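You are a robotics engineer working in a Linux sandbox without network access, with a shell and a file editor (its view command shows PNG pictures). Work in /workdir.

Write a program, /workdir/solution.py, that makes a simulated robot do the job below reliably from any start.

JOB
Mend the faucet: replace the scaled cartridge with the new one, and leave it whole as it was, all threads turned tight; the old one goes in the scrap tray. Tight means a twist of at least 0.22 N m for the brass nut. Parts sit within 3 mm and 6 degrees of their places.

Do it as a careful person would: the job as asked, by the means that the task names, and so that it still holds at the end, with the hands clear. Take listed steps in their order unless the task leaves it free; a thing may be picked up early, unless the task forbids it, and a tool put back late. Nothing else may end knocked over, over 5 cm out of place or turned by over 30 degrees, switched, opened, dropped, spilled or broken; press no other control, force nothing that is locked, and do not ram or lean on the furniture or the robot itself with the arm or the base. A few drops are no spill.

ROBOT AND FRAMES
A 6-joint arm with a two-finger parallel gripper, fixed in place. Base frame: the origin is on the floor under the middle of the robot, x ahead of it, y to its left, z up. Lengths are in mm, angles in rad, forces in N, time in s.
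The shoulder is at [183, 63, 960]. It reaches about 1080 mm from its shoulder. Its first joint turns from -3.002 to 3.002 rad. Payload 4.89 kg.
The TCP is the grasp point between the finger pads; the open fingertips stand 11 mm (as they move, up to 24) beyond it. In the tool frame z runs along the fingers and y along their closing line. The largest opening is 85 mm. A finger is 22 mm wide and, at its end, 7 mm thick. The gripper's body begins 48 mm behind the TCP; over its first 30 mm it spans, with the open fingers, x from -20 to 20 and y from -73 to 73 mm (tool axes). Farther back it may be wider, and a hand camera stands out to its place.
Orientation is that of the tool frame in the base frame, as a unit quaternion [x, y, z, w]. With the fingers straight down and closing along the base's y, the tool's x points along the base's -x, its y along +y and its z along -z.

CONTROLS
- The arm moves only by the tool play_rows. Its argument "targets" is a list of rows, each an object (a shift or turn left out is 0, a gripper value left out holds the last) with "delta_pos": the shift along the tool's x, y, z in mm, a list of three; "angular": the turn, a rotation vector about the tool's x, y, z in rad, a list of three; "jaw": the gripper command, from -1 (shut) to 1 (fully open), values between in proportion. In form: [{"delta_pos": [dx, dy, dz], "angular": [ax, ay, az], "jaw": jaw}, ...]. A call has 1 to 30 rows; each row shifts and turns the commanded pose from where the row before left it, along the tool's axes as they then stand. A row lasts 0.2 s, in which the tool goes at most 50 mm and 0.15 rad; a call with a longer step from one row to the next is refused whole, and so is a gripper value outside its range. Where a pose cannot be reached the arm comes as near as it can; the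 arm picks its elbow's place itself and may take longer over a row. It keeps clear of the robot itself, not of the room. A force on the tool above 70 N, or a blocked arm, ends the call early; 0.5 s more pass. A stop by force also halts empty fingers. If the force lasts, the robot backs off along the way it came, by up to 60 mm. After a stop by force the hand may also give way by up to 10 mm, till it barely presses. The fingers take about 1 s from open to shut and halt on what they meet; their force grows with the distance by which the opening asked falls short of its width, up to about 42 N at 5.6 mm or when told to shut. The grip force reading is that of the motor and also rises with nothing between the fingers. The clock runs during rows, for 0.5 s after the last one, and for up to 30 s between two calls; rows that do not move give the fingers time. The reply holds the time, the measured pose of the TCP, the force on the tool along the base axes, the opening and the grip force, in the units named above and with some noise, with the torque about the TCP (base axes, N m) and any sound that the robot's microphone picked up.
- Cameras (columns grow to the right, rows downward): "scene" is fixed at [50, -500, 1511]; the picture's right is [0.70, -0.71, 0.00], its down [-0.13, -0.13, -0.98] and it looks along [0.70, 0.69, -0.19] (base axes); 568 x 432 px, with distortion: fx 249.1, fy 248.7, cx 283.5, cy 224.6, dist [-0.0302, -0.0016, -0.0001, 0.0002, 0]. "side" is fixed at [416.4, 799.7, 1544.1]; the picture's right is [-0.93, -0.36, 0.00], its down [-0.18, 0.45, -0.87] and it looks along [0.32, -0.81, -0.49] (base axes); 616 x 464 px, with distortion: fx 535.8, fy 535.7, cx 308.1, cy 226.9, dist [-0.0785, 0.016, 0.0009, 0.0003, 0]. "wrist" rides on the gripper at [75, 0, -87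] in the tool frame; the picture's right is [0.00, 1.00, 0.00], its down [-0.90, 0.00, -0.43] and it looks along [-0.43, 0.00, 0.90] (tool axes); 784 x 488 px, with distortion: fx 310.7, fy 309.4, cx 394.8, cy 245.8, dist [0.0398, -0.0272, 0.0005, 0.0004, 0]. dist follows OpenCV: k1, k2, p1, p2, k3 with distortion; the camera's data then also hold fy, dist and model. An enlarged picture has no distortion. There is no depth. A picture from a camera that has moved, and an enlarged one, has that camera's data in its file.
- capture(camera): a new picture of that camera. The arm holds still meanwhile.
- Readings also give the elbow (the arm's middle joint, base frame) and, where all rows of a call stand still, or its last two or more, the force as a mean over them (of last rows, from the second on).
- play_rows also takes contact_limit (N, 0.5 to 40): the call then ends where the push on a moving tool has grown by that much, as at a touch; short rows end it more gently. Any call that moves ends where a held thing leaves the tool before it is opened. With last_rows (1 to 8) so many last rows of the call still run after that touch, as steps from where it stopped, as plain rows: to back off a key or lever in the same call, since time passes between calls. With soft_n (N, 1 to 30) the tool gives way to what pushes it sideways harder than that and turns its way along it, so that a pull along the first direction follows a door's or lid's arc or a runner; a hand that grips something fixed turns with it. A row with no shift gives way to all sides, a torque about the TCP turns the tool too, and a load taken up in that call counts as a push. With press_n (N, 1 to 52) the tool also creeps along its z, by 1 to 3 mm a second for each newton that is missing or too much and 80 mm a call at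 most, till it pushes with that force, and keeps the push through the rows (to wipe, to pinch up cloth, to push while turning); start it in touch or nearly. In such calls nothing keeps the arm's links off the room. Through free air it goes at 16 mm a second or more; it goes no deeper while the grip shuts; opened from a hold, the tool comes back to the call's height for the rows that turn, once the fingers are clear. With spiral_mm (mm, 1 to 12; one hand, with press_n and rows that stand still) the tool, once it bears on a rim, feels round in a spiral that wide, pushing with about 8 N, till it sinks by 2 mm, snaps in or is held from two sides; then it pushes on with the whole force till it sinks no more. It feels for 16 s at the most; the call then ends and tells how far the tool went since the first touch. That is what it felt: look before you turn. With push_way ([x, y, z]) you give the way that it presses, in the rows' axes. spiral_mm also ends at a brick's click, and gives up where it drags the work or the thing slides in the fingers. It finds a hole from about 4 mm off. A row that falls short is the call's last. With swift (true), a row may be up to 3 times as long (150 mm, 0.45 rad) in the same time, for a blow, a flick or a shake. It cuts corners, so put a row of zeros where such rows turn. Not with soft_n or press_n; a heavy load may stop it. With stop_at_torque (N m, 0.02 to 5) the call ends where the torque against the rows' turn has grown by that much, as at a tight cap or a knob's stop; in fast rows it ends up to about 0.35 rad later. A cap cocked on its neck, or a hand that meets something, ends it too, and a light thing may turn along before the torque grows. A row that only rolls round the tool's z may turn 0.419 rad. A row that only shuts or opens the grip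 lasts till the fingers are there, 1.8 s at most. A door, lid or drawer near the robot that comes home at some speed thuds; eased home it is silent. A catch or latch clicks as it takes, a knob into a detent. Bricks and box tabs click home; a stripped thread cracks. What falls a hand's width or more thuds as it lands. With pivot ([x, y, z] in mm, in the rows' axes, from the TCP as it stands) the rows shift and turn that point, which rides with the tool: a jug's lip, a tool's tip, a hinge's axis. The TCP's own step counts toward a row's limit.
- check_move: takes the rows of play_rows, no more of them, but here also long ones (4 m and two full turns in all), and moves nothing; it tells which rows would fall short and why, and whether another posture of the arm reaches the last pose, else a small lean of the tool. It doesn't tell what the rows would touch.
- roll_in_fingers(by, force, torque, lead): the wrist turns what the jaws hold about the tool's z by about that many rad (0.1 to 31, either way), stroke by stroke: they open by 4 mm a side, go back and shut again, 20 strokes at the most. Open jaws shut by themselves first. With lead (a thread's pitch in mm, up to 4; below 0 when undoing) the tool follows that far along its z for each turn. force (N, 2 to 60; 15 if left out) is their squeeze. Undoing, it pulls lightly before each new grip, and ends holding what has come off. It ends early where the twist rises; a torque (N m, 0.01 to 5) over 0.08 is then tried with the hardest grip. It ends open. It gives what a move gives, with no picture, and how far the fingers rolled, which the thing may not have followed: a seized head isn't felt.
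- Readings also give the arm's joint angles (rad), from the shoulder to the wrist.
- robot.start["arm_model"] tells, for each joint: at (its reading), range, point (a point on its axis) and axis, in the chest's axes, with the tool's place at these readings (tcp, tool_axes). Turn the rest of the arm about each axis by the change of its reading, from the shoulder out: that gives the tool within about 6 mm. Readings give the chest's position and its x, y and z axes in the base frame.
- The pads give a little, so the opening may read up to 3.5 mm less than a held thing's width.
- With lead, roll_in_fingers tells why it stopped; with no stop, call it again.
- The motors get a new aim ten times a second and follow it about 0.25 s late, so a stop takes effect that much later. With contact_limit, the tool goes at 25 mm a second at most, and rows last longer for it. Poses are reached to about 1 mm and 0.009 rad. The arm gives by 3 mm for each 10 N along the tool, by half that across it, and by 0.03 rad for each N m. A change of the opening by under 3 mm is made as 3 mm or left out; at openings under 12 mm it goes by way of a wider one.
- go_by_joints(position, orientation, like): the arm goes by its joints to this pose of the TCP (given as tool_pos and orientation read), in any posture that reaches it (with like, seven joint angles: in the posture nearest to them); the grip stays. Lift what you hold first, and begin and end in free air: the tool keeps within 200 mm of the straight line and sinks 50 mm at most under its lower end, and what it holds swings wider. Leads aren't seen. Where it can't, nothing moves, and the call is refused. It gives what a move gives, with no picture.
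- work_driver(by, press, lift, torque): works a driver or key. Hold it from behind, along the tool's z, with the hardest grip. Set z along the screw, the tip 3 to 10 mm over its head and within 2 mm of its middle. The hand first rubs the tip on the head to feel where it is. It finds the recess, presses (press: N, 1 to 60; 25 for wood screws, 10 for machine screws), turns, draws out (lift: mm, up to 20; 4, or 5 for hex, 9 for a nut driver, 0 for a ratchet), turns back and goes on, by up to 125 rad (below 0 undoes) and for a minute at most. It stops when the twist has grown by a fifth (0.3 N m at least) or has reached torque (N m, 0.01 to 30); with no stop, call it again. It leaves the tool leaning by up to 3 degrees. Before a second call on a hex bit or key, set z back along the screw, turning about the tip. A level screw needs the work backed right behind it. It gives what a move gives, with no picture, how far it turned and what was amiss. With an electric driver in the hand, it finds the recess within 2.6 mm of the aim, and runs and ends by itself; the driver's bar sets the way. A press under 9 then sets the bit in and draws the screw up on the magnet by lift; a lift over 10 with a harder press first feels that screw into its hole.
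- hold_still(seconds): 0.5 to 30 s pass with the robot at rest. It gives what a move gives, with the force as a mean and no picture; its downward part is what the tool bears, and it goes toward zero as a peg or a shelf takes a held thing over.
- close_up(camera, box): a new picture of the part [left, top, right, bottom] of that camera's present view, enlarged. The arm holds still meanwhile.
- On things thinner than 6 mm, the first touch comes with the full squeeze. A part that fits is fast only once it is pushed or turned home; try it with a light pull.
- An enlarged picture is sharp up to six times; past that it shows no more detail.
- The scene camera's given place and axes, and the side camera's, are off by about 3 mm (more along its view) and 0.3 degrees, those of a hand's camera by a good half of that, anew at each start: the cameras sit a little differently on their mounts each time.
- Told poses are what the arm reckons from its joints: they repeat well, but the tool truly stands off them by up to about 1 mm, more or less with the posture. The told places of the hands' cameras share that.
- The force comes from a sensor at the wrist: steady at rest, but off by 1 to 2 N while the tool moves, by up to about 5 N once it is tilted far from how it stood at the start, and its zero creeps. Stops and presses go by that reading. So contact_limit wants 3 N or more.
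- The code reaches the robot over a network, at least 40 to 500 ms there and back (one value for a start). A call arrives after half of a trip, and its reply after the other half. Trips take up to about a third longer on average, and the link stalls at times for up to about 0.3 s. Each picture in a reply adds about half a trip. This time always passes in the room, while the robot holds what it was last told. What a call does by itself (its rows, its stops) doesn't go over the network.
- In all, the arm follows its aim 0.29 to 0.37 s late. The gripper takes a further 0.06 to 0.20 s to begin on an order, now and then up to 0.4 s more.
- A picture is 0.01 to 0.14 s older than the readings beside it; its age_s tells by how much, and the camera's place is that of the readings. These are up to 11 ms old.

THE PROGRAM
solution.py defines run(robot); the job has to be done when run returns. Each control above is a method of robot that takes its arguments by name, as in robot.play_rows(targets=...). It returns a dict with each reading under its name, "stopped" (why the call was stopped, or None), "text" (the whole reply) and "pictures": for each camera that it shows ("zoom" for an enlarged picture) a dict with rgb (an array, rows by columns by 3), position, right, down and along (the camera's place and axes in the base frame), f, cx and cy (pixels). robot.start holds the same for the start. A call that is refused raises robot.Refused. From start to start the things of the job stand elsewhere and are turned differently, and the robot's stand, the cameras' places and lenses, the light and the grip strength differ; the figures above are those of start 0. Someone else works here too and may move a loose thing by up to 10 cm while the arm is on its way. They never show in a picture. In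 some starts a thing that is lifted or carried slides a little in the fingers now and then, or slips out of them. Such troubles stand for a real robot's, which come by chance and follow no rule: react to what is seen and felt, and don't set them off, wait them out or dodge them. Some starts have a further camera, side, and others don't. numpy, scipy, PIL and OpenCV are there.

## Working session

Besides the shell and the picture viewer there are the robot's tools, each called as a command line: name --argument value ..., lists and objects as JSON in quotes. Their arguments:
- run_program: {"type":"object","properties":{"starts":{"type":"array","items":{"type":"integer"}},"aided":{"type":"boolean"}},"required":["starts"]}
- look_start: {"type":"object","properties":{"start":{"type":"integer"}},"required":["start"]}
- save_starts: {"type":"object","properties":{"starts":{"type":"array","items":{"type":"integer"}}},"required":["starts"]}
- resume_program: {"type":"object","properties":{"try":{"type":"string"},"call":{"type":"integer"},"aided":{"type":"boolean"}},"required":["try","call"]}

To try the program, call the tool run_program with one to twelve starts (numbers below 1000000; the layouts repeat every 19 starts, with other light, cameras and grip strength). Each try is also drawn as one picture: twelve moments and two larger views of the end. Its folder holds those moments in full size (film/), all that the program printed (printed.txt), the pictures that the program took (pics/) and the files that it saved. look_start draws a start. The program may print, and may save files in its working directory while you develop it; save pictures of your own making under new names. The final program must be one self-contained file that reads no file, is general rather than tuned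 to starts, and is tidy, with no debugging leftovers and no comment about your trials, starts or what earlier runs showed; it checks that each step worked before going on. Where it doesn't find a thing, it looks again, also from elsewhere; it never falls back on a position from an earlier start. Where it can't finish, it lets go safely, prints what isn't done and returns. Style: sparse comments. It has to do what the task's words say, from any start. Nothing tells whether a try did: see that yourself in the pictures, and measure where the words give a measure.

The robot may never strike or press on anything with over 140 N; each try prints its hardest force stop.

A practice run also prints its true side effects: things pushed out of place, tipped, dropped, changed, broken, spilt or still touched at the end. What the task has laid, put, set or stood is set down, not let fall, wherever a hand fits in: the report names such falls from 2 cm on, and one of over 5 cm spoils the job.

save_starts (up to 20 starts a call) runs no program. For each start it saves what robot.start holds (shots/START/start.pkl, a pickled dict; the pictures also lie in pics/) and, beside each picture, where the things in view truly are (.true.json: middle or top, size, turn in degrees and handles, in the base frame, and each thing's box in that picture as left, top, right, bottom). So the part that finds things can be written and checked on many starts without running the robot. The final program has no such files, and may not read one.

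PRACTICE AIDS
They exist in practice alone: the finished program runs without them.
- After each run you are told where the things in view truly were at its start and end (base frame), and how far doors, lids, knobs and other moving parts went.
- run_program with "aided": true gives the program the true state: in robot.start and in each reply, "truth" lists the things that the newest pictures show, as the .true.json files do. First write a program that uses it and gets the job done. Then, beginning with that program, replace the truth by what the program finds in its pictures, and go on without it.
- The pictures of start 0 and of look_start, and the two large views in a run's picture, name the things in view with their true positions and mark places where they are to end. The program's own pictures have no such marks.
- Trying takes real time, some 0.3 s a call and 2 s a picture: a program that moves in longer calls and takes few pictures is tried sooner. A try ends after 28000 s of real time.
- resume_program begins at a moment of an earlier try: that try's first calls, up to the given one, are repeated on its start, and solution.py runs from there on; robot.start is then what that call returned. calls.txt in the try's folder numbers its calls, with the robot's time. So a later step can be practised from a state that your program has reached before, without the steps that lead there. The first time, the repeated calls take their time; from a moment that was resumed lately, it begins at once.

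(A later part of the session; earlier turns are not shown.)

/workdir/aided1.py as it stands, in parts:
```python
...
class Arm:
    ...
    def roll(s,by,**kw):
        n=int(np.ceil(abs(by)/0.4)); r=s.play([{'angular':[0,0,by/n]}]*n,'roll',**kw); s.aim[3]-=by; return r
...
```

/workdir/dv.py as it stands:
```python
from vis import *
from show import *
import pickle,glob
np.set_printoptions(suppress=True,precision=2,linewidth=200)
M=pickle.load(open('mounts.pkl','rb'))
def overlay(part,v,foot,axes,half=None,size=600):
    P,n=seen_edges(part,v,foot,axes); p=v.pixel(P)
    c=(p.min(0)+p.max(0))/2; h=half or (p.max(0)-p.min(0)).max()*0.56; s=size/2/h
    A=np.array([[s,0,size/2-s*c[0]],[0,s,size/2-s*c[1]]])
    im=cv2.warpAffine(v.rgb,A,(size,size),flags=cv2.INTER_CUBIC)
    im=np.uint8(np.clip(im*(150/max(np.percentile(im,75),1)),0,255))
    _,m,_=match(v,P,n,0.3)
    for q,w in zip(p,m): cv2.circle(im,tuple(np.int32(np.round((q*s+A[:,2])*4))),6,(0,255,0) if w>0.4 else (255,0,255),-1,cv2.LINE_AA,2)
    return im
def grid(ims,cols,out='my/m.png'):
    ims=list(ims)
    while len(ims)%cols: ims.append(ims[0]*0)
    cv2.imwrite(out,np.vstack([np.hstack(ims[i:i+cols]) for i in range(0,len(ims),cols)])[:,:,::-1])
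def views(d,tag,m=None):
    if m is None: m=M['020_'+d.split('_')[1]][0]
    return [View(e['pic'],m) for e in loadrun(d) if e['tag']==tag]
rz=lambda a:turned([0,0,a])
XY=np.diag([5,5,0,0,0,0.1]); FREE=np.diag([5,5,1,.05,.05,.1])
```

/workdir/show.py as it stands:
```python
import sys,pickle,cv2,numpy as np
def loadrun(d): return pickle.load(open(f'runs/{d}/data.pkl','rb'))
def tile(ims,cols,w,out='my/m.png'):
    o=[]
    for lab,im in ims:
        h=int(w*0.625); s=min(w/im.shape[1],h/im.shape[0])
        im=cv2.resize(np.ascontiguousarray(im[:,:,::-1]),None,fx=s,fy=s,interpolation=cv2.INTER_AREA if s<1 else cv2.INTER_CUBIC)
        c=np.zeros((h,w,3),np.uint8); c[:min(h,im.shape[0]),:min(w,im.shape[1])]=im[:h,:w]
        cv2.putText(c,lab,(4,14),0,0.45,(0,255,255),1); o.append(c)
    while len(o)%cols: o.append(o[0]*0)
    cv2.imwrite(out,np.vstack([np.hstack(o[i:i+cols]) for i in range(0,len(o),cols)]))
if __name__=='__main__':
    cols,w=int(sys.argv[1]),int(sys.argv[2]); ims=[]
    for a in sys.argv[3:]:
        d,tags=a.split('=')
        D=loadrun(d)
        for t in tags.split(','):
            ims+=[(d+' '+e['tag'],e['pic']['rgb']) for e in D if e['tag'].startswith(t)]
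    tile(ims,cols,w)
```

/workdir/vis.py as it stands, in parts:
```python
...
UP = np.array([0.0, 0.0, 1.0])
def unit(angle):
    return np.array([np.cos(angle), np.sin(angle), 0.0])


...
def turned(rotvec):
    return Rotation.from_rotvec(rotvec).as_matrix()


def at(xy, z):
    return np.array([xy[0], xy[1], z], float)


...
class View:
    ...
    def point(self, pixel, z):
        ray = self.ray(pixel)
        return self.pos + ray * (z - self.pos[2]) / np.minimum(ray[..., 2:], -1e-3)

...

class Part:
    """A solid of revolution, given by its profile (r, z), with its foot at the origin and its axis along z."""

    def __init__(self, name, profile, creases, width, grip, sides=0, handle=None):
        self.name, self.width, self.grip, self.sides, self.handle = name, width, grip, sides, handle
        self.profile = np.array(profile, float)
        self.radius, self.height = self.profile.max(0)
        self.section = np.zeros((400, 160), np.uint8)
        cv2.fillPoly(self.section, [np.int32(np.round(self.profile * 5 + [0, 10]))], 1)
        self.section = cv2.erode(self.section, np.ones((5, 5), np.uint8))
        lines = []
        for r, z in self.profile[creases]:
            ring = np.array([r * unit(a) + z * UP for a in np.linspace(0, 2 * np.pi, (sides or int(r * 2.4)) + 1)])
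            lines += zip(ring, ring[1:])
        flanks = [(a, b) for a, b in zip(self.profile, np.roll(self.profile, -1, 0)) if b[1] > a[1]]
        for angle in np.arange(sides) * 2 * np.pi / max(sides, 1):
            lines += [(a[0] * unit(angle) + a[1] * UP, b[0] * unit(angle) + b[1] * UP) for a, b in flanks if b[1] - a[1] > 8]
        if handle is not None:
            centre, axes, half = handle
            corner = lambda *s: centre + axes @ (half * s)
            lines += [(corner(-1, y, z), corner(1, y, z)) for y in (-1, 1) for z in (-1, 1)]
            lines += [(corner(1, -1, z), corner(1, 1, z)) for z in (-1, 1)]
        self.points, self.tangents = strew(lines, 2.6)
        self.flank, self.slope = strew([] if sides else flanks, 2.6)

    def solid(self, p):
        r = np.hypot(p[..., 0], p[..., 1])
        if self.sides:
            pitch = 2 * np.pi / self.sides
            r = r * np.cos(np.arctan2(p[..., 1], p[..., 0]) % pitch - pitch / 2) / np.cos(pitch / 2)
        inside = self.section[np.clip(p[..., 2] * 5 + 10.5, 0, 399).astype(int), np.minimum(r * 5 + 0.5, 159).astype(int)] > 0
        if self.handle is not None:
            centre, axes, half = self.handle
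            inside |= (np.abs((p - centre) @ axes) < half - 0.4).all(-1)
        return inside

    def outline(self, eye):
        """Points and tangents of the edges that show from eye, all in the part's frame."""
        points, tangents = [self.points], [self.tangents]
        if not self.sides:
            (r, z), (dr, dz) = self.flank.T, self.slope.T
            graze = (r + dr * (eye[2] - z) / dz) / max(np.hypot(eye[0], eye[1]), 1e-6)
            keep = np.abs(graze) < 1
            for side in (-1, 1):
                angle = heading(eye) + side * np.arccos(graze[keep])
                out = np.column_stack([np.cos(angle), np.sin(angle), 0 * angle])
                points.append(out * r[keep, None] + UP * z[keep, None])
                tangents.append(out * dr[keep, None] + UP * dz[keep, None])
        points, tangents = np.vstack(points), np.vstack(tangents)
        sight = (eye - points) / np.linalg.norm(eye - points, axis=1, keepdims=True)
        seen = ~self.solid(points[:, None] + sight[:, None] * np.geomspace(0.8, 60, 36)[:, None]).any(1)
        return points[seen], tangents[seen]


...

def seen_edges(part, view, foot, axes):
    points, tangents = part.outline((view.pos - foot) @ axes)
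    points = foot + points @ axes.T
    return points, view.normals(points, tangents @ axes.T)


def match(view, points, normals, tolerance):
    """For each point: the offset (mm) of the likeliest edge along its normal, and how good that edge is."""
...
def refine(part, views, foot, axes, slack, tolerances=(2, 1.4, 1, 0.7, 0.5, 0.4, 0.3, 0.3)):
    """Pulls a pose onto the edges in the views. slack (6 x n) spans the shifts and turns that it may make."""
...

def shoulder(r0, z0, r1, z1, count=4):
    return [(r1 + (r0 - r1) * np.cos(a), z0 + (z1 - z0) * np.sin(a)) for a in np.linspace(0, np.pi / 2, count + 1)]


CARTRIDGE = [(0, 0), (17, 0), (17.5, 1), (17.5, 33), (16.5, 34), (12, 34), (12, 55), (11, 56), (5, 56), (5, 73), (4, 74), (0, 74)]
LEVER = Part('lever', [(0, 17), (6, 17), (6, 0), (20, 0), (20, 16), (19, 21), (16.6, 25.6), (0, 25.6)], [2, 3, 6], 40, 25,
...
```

View /workdir/my/m.png

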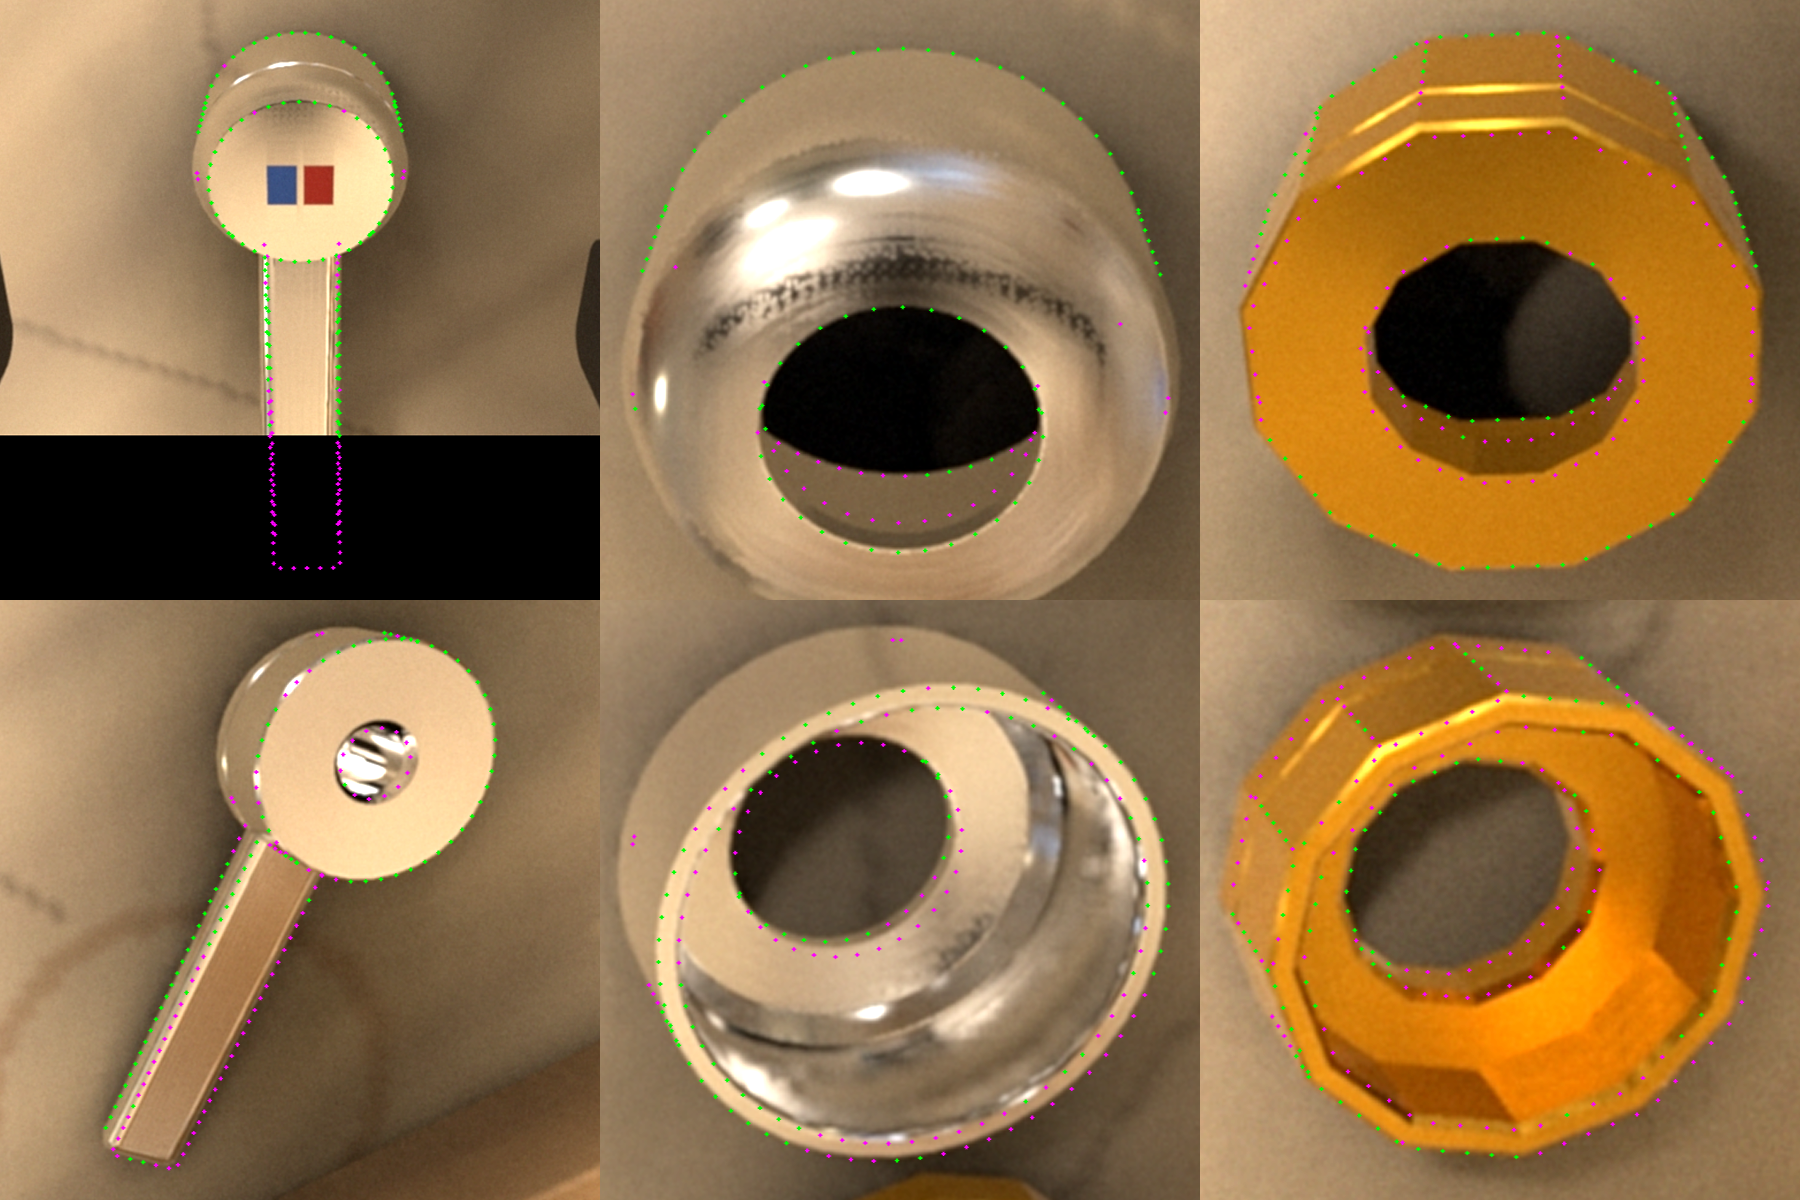

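```bash
cd /workdir && python3 - <<'E'
s=open('vis.py').read()
a=s.index("class Part:"); b=s.index("def seen_edges")
s=s[:a]+'''class Part:
    """A solid of revolution, given by its profile (r, z), with its foot at the origin and its axis along z."""

    def __init__(self, name, profile, creases, width, grip, sides=48, handle=None):
        self.name, self.width, self.grip, self.sides, self.handle = name, width, grip, sides, handle
        profile = np.array(profile, float)
        self.radius, self.height = profile.max(0)
        self.section = np.zeros((400, 160), np.uint8)
        cv2.fillPoly(self.section, [np.int32(np.round(profile * 5 + [0, 10]))], 1)
        self.section = cv2.erode(self.section, np.ones((3, 3), np.uint8))
        pitch, lines = 2 * np.pi / sides, []
        spun = lambda rz, k: rz[0] * unit(k * pitch) + rz[1] * UP
        faces = (np.roll(profile, -1, 0) - profile)[:, ::-1] * [1, -1]
        for i, (vertex, following) in enumerate(zip(profile, np.roll(profile, -1, 0))):
            stride = 1 if sides < 48 or vertex[0] > 15 else 2
            for k in range(0, sides, stride) if vertex[0] else ():
                pair = spun(faces[i - 1], k + stride / 2), spun(faces[i], k + stride / 2)
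                lines.append((spun(vertex, k), spun(vertex, k + stride), *((UP, -UP) if i in creases else pair)))
            for k in range(sides) if faces[i][0] > 1.5 else ():
                lines.append((spun(vertex, k), spun(following, k), spun(faces[i], k - 0.5), spun(faces[i], k + 0.5)))
        if handle:
            centre, axes, half = handle
            x, y, z = axes.T * half[:, None]
            for a in (-1, 1):
                lines += [(centre + a * y + b * z - x, centre + a * y + b * z + x, a * y, b * z) for b in (-1, 1)]
                lines.append((centre + x + a * z - y, centre + x + a * z + y, x, a * z))
        samples = []
        for a, b, first, second in lines:
            length = np.linalg.norm(b - a)
            count = max(1, round(length / 3))
            samples += [(a + (b - a) * (i + 0.5) / count, (b - a) / length, first, second) for i in range(count)]
        self.points, self.tangents, self.first, self.second = np.moveaxis(samples, 1, 0)

    def solid(self, p):
        pitch = 2 * np.pi / self.sides
        r = np.hypot(p[..., 0], p[..., 1]) * np.cos(np.arctan2(p[..., 1], p[..., 0]) % pitch - pitch / 2) / np.cos(pitch / 2)
        inside = self.section[np.clip(p[..., 2] * 5 + 10.5, 0, 399).astype(int), np.minimum(r * 5 + 0.5, 159).astype(int)] > 0
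        if self.handle:
            centre, axes, half = self.handle
            inside |= (np.abs((p - centre) @ axes) < half - 0.3).all(-1)
        return inside

    def outline(self, eye):
        """Points and tangents of the edges that show from eye, all in the part's frame."""
        sight = eye - self.points
        edge = np.flatnonzero((sight * self.first).sum(1) * (sight * self.second).sum(1) < 0)
        sight = sight[edge] / np.linalg.norm(sight[edge], axis=1, keepdims=True)
        edge = edge[~self.solid(self.points[edge, None] + sight[:, None] * np.geomspace(0.8, 60, 30)[:, None]).any(1)]
        return self.points[edge], self.tangents[edge]


'''+s[b:]
a=s.index("def shoulder("); b=s.index("CARTRIDGE =")
s=s[:a]+s[b:]
open('vis.py','w').write(s)
E
cat > tune.py <<'E'
from dv import *
import sys
inv=turned([np.pi,0,0])
def mk(name,q):
    if name=='lever': return Part('lever',[(0,17),(q[0],17),(q[0],0),(q[1],0),(q[2],q[3]),(q[4],q[5]),(q[6],q[7]),(0,q[7])],[2,3,6],40,25,handle=(np.array([q[8],0,q[9]]),turned([0,-q[10]/50,0]),np.array([q[11],q[12],q[13]])))
    if name=='dome': return Part('dome',[(q[0],0),(q[1],0),(q[2],q[3]),(q[4],q[5]),(q[6],q[7]),(q[8],q[9]),(q[10],q[9]),(q[10],q[11]),(21,q[11]),(q[0],22)],[0,1,6,7],54,26)
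    if name=='nut': return Part('nut',[(q[0],0),(q[1],0),(q[2],q[3]),(q[4],q[5]),(q[6],q[5]),(q[7],q[8]),(q[0],q[8])],[0,1,3,4,5],46.4,25.5,sides=12)
    if name=='cart': return Part('c',[(0,0),(q[0],0),(q[1],1),(q[1],q[2]-1),(q[1]-1,q[2]),(q[3],q[2]),(q[3],q[4]-1),(q[3]-1,q[4]),(q[5],q[4]),(q[5],q[6]-1),(q[5]-1,q[6]),(0,q[6])],[5,8],23.6,62)
Q={'lever':[6.8,20,20.3,16,20,20.5,16.6,25.6,51,27,8.5,37,7,3.5],'dome':[25.3,27.5,27.5,19,26.5,25,22.5,30,17,32,13.4,30.5],'nut':[21,24,24,19,23.5,23,12.3,12.3,16],'cart':[16.5,17.5,34,12,56,5,74]}
N={'lever':'faucet lever','dome':'faucet dome','nut':'brass nut','cart':'new cartridge'}
name=sys.argv[1]; n=N[name]; q=np.array(Q[name],float); part=mk(name,q); cases=[]
for d in ('020_start0','020_start1','020_start2','020_start3','020_start6','020_start9'):
    D=loadrun(d); m,F,h=M[d]
    for e in D:
        if e['tag'] in('parked:'+n,'pick:'+n,'down:'+n)[:2]:
            t=e['truth'].get(n)
            if t is None: continue
            c,y=at(t['centre'],880),np.radians(t['yaw'])
            if name=='lever': c=c+33.7*unit(y); y+=np.pi
            cases.append([[View(e['pic'],m)],c,rz(y),XY,1]); break
    if name=='lever': cases.append([views(d,'cal')+views(d,'lever0'),at(F,1015),rz(h),XY*.02,2])
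if name=='lever': cases.append([views('021_start1','lie:'+n),np.array([813.01,-371.76,905.94]),rz(np.radians(-50))@turned([0,-0.1,0])@inv,FREE,8])
if name=='dome': cases.append([views('021_start1','lie:'+n),np.array([728.2,-270.1,912]),inv,np.diag([5,5,1,0,0,0]),5])
if name=='nut': cases.append([views('021_start1','lie:'+n),np.array([799.07,-284.59,903]),rz(.21)@inv,np.diag([5,5,1,0,0,.1]),5])
if name=='cart':
    V=views('021_start1','lie:'+n); p=V[0].point([480,170],897.5)
    s,f,A=max((refine(part,V,p+[i,j,0],rz(a)@turned([0,np.pi/2,0]),XY) for i in range(-12,13,4) for j in range(-12,13,4) for a in(-1.4,-1.6,-1.8,-2.0)),key=lambda r:r[0]); print(s,f)
    cases.append([V,f,A,FREE,5])
def score(part,tol): return sum(w*np.concatenate([match(v,*seen_edges(part,v,f,A),tol)[1] for v in V]).mean() for V,f,A,S,w in cases)/sum(c[4] for c in cases)
for it,(tol,st) in enumerate(((.7,.5),(.5,.4),(.35,.2),(.3,.2),(.3,.1))):
    part=mk(name,q)
    for c in cases: _,c[1],c[2]=refine(part,c[0],c[1],c[2],c[3],(1.2,.8,.5,.4,.3))
    best=score(part,tol)
    for i in range(len(q)):
        for sg in (1,-1):
            for k in range(3):
                p=q.copy(); p[i]+=sg*st
                if abs(p[i]-Q[name][i])>2.5: break
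                s=score(mk(name,p),tol)
                if s<best+0.0005: break
                best,q=s,p
    print(name,round(best,3),q.round(2).tolist())
part=mk(name,q)
grid([overlay(part,c[0][-1],c[1],c[2],size=450) for c in cases[:2]+cases[-1:]]+[overlay(part,cases[-1][0][0],*cases[-1][1:3],size=450)],4,f'my/t_{name}.png')
E
(python3 tune.py lever; python3 tune.py nut) > my/a.txt & (python3 tune.py dome; python3 tune.py cart) > my/b.txt; wait; cat my/a.txt my/b.txt; python3 -c "
import cv2,numpy as np
cv2.imwrite('my/m.png',np.vstack([cv2.imread(f'my/t_{n}.png') for n in('lever','dome','nut','cart')]))"
```

```text
lever 0.667 [6.8, 20.0, 19.8, 15.5, 20.0, 20.5, 16.6, 25.6, 49.5, 27.0, 9.5, 36.5, 6.5, 3.5]
lever 0.636 [6.8, 20.0, 19.8, 15.5, 20.0, 20.5, 16.6, 25.6, 49.9, 27.0, 9.5, 36.5, 6.5, 3.5]
lever 0.591 [6.8, 20.0, 19.8, 15.5, 20.0, 20.3, 16.6, 25.6, 50.1, 27.0, 9.5, 36.5, 6.5, 3.5]
lever 0.566 [6.8, 20.0, 19.8, 15.5, 20.0, 20.3, 16.6, 25.6, 50.1, 27.0, 9.5, 36.7, 6.5, 3.5]
lever 0.577 [6.8, 20.0, 19.9, 15.6, 20.0, 20.3, 16.7, 25.4, 50.1, 27.0, 9.5, 36.7, 6.6, 3.4]
nut 0.78 [21.5, 24.0, 24.0, 19.0, 23.5, 23.0, 12.3, 12.3, 15.0]
nut 0.746 [21.5, 24.0, 24.0, 19.4, 23.5, 23.0, 12.3, 12.7, 15.0]
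nut 0.691 [21.5, 23.8, 24.0, 19.4, 23.5, 23.0, 12.5, 12.7, 15.2]
nut 0.662 [21.5, 23.8, 24.0, 19.4, 23.5, 23.0, 12.5, 12.7, 15.4]
nut 0.667 [21.5, 23.8, 24.0, 19.4, 23.5, 23.0, 12.4, 12.7, 15.5]
dome 0.773 [25.3, 27.5, 27.5, 20.5, 27.5, 25.0, 24.0, 31.0, 17.0, 32.0, 13.4, 30.5]
dome 0.727 [25.3, 27.5, 27.5, 20.5, 27.1, 25.0, 24.0, 31.0, 17.0, 32.0, 13.4, 30.5]
dome 0.648 [25.1, 27.5, 27.5, 20.5, 27.1, 25.0, 24.0, 30.8, 17.0, 32.0, 13.4, 30.5]
dome 0.616 [24.9, 27.5, 27.5, 20.5, 27.1, 25.0, 24.0, 30.8, 17.0, 32.0, 13.4, 30.5]
dome 0.623 [24.9, 27.5, 27.5, 20.5, 27.2, 25.0, 23.9, 30.8, 17.0, 31.9, 13.4, 30.6]
0.3285314164173839 [ 686.15 -181.86  897.5 ]
cart 0.759 [16.0, 17.0, 34.0, 12.0, 55.0, 5.0, 74.0]
cart 0.727 [15.6, 17.0, 34.0, 12.0, 55.0, 5.0, 74.0]
cart 0.679 [15.6, 17.2, 33.8, 12.0, 55.2, 4.8, 74.0]
cart 0.656 [15.6, 17.2, 33.8, 12.0, 55.2, 4.8, 74.0]
cart 0.655 [15.6, 17.2, 33.8, 12.0, 55.2, 4.8, 74.0]
```

View /workdir/my/m.png

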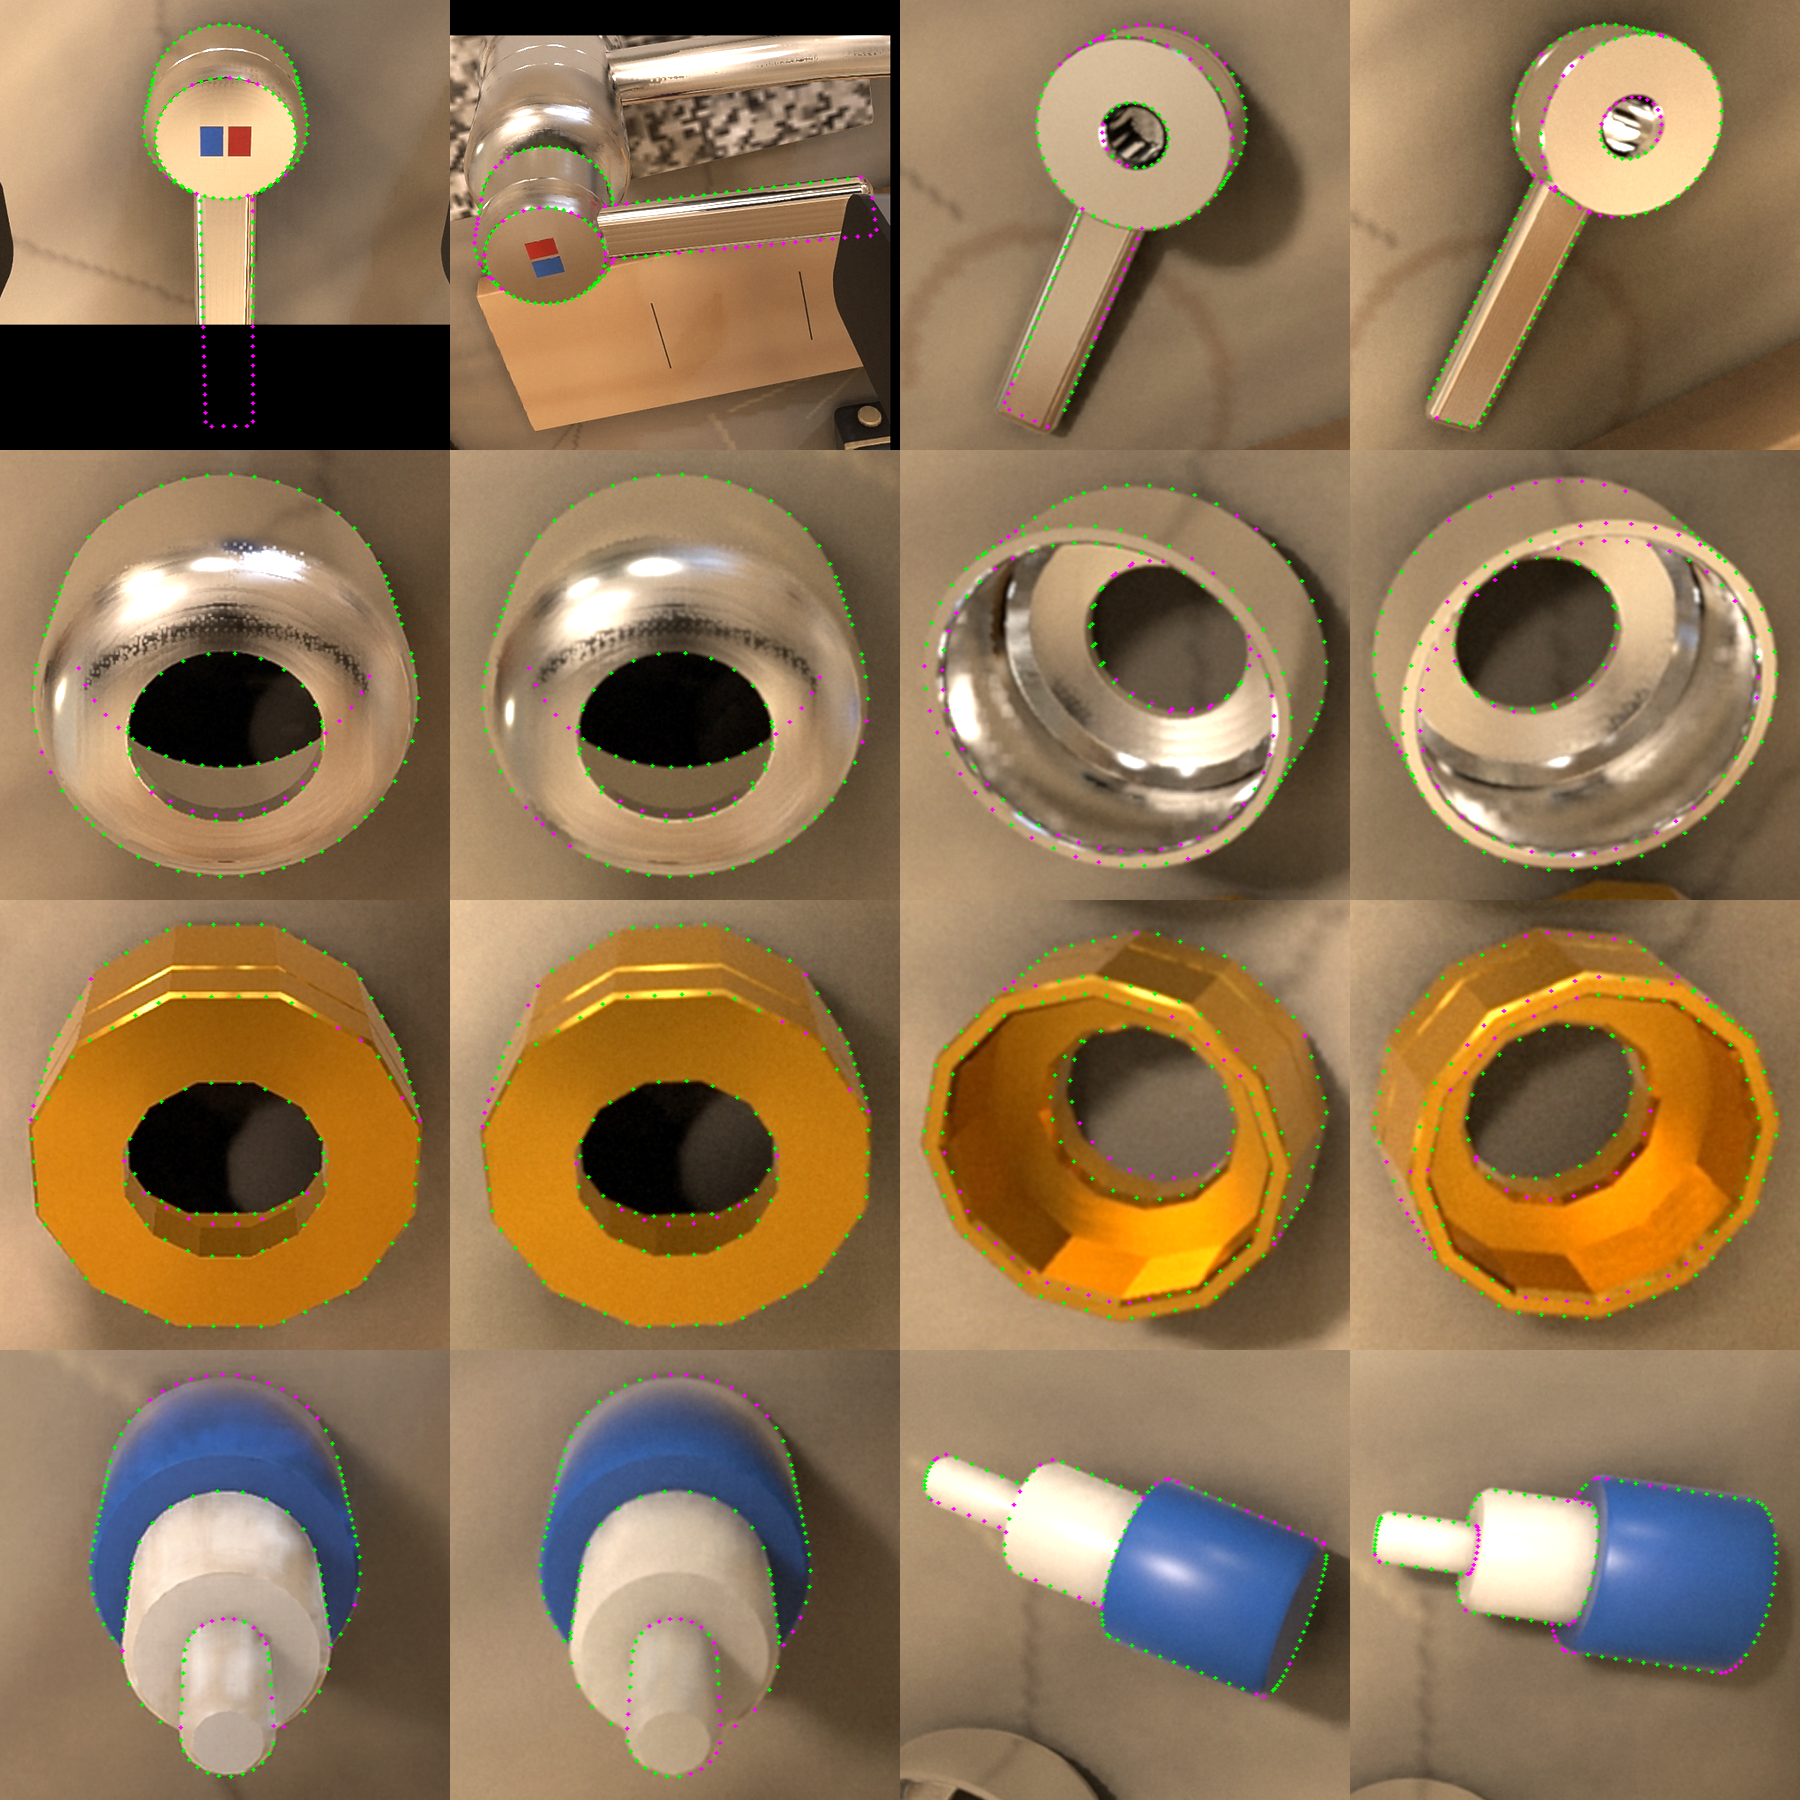

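```bash
cd /workdir && python3 - <<'E'
s=open('vis.py').read()
a=s.index("CARTRIDGE =")
s=s[:a]+'''CARTRIDGE = [(0, 0), (16, 0), (17.3, 1.5), (17.3, 32.2), (16.2, 34), (12, 34), (12, 54.5), (11, 56), (5, 56), (5, 72.5), (4, 74), (0, 74)]
LEVER = Part('lever', [(0, 17), (6.8, 17), (6.8, 0), (20, 0), (20, 20.4), (16.7, 25.5), (0, 25.5)], [2, 3, 5], 40, 25,
             handle=(np.array([50.3, 0, 27]), turned([0, -0.19, 0]), np.array([37, 6.8, 3.4])))
DOME = Part('dome', [(25, 0), (27.5, 0), (27.4, 24.5), (24, 30.8), (17, 32), (13.4, 32), (13.4, 30), (21, 29.5), (25, 24)], [0, 1, 5], 54, 26)
NUT = Part('nut', [(21.5, 0), (23.9, 0), (24, 19.4), (23.5, 23), (12.5, 23), (12.7, 15.5), (21.5, 15.5)], [0, 1, 3, 4, 5], 46.4, 25.5, sides=12)
OLD = Part('old cartridge', CARTRIDGE, [5], 23.6, 62)
NEW = Part('new cartridge', CARTRIDGE, [5], 23.6, 62)
'''
open('vis.py','w').write(s)
E
python3 show.py 3 620 $(for s in 0 1 2 3 4 5 6 7 8; do echo "020_start$s=survey0"; done)
```

```text
(no output)
```

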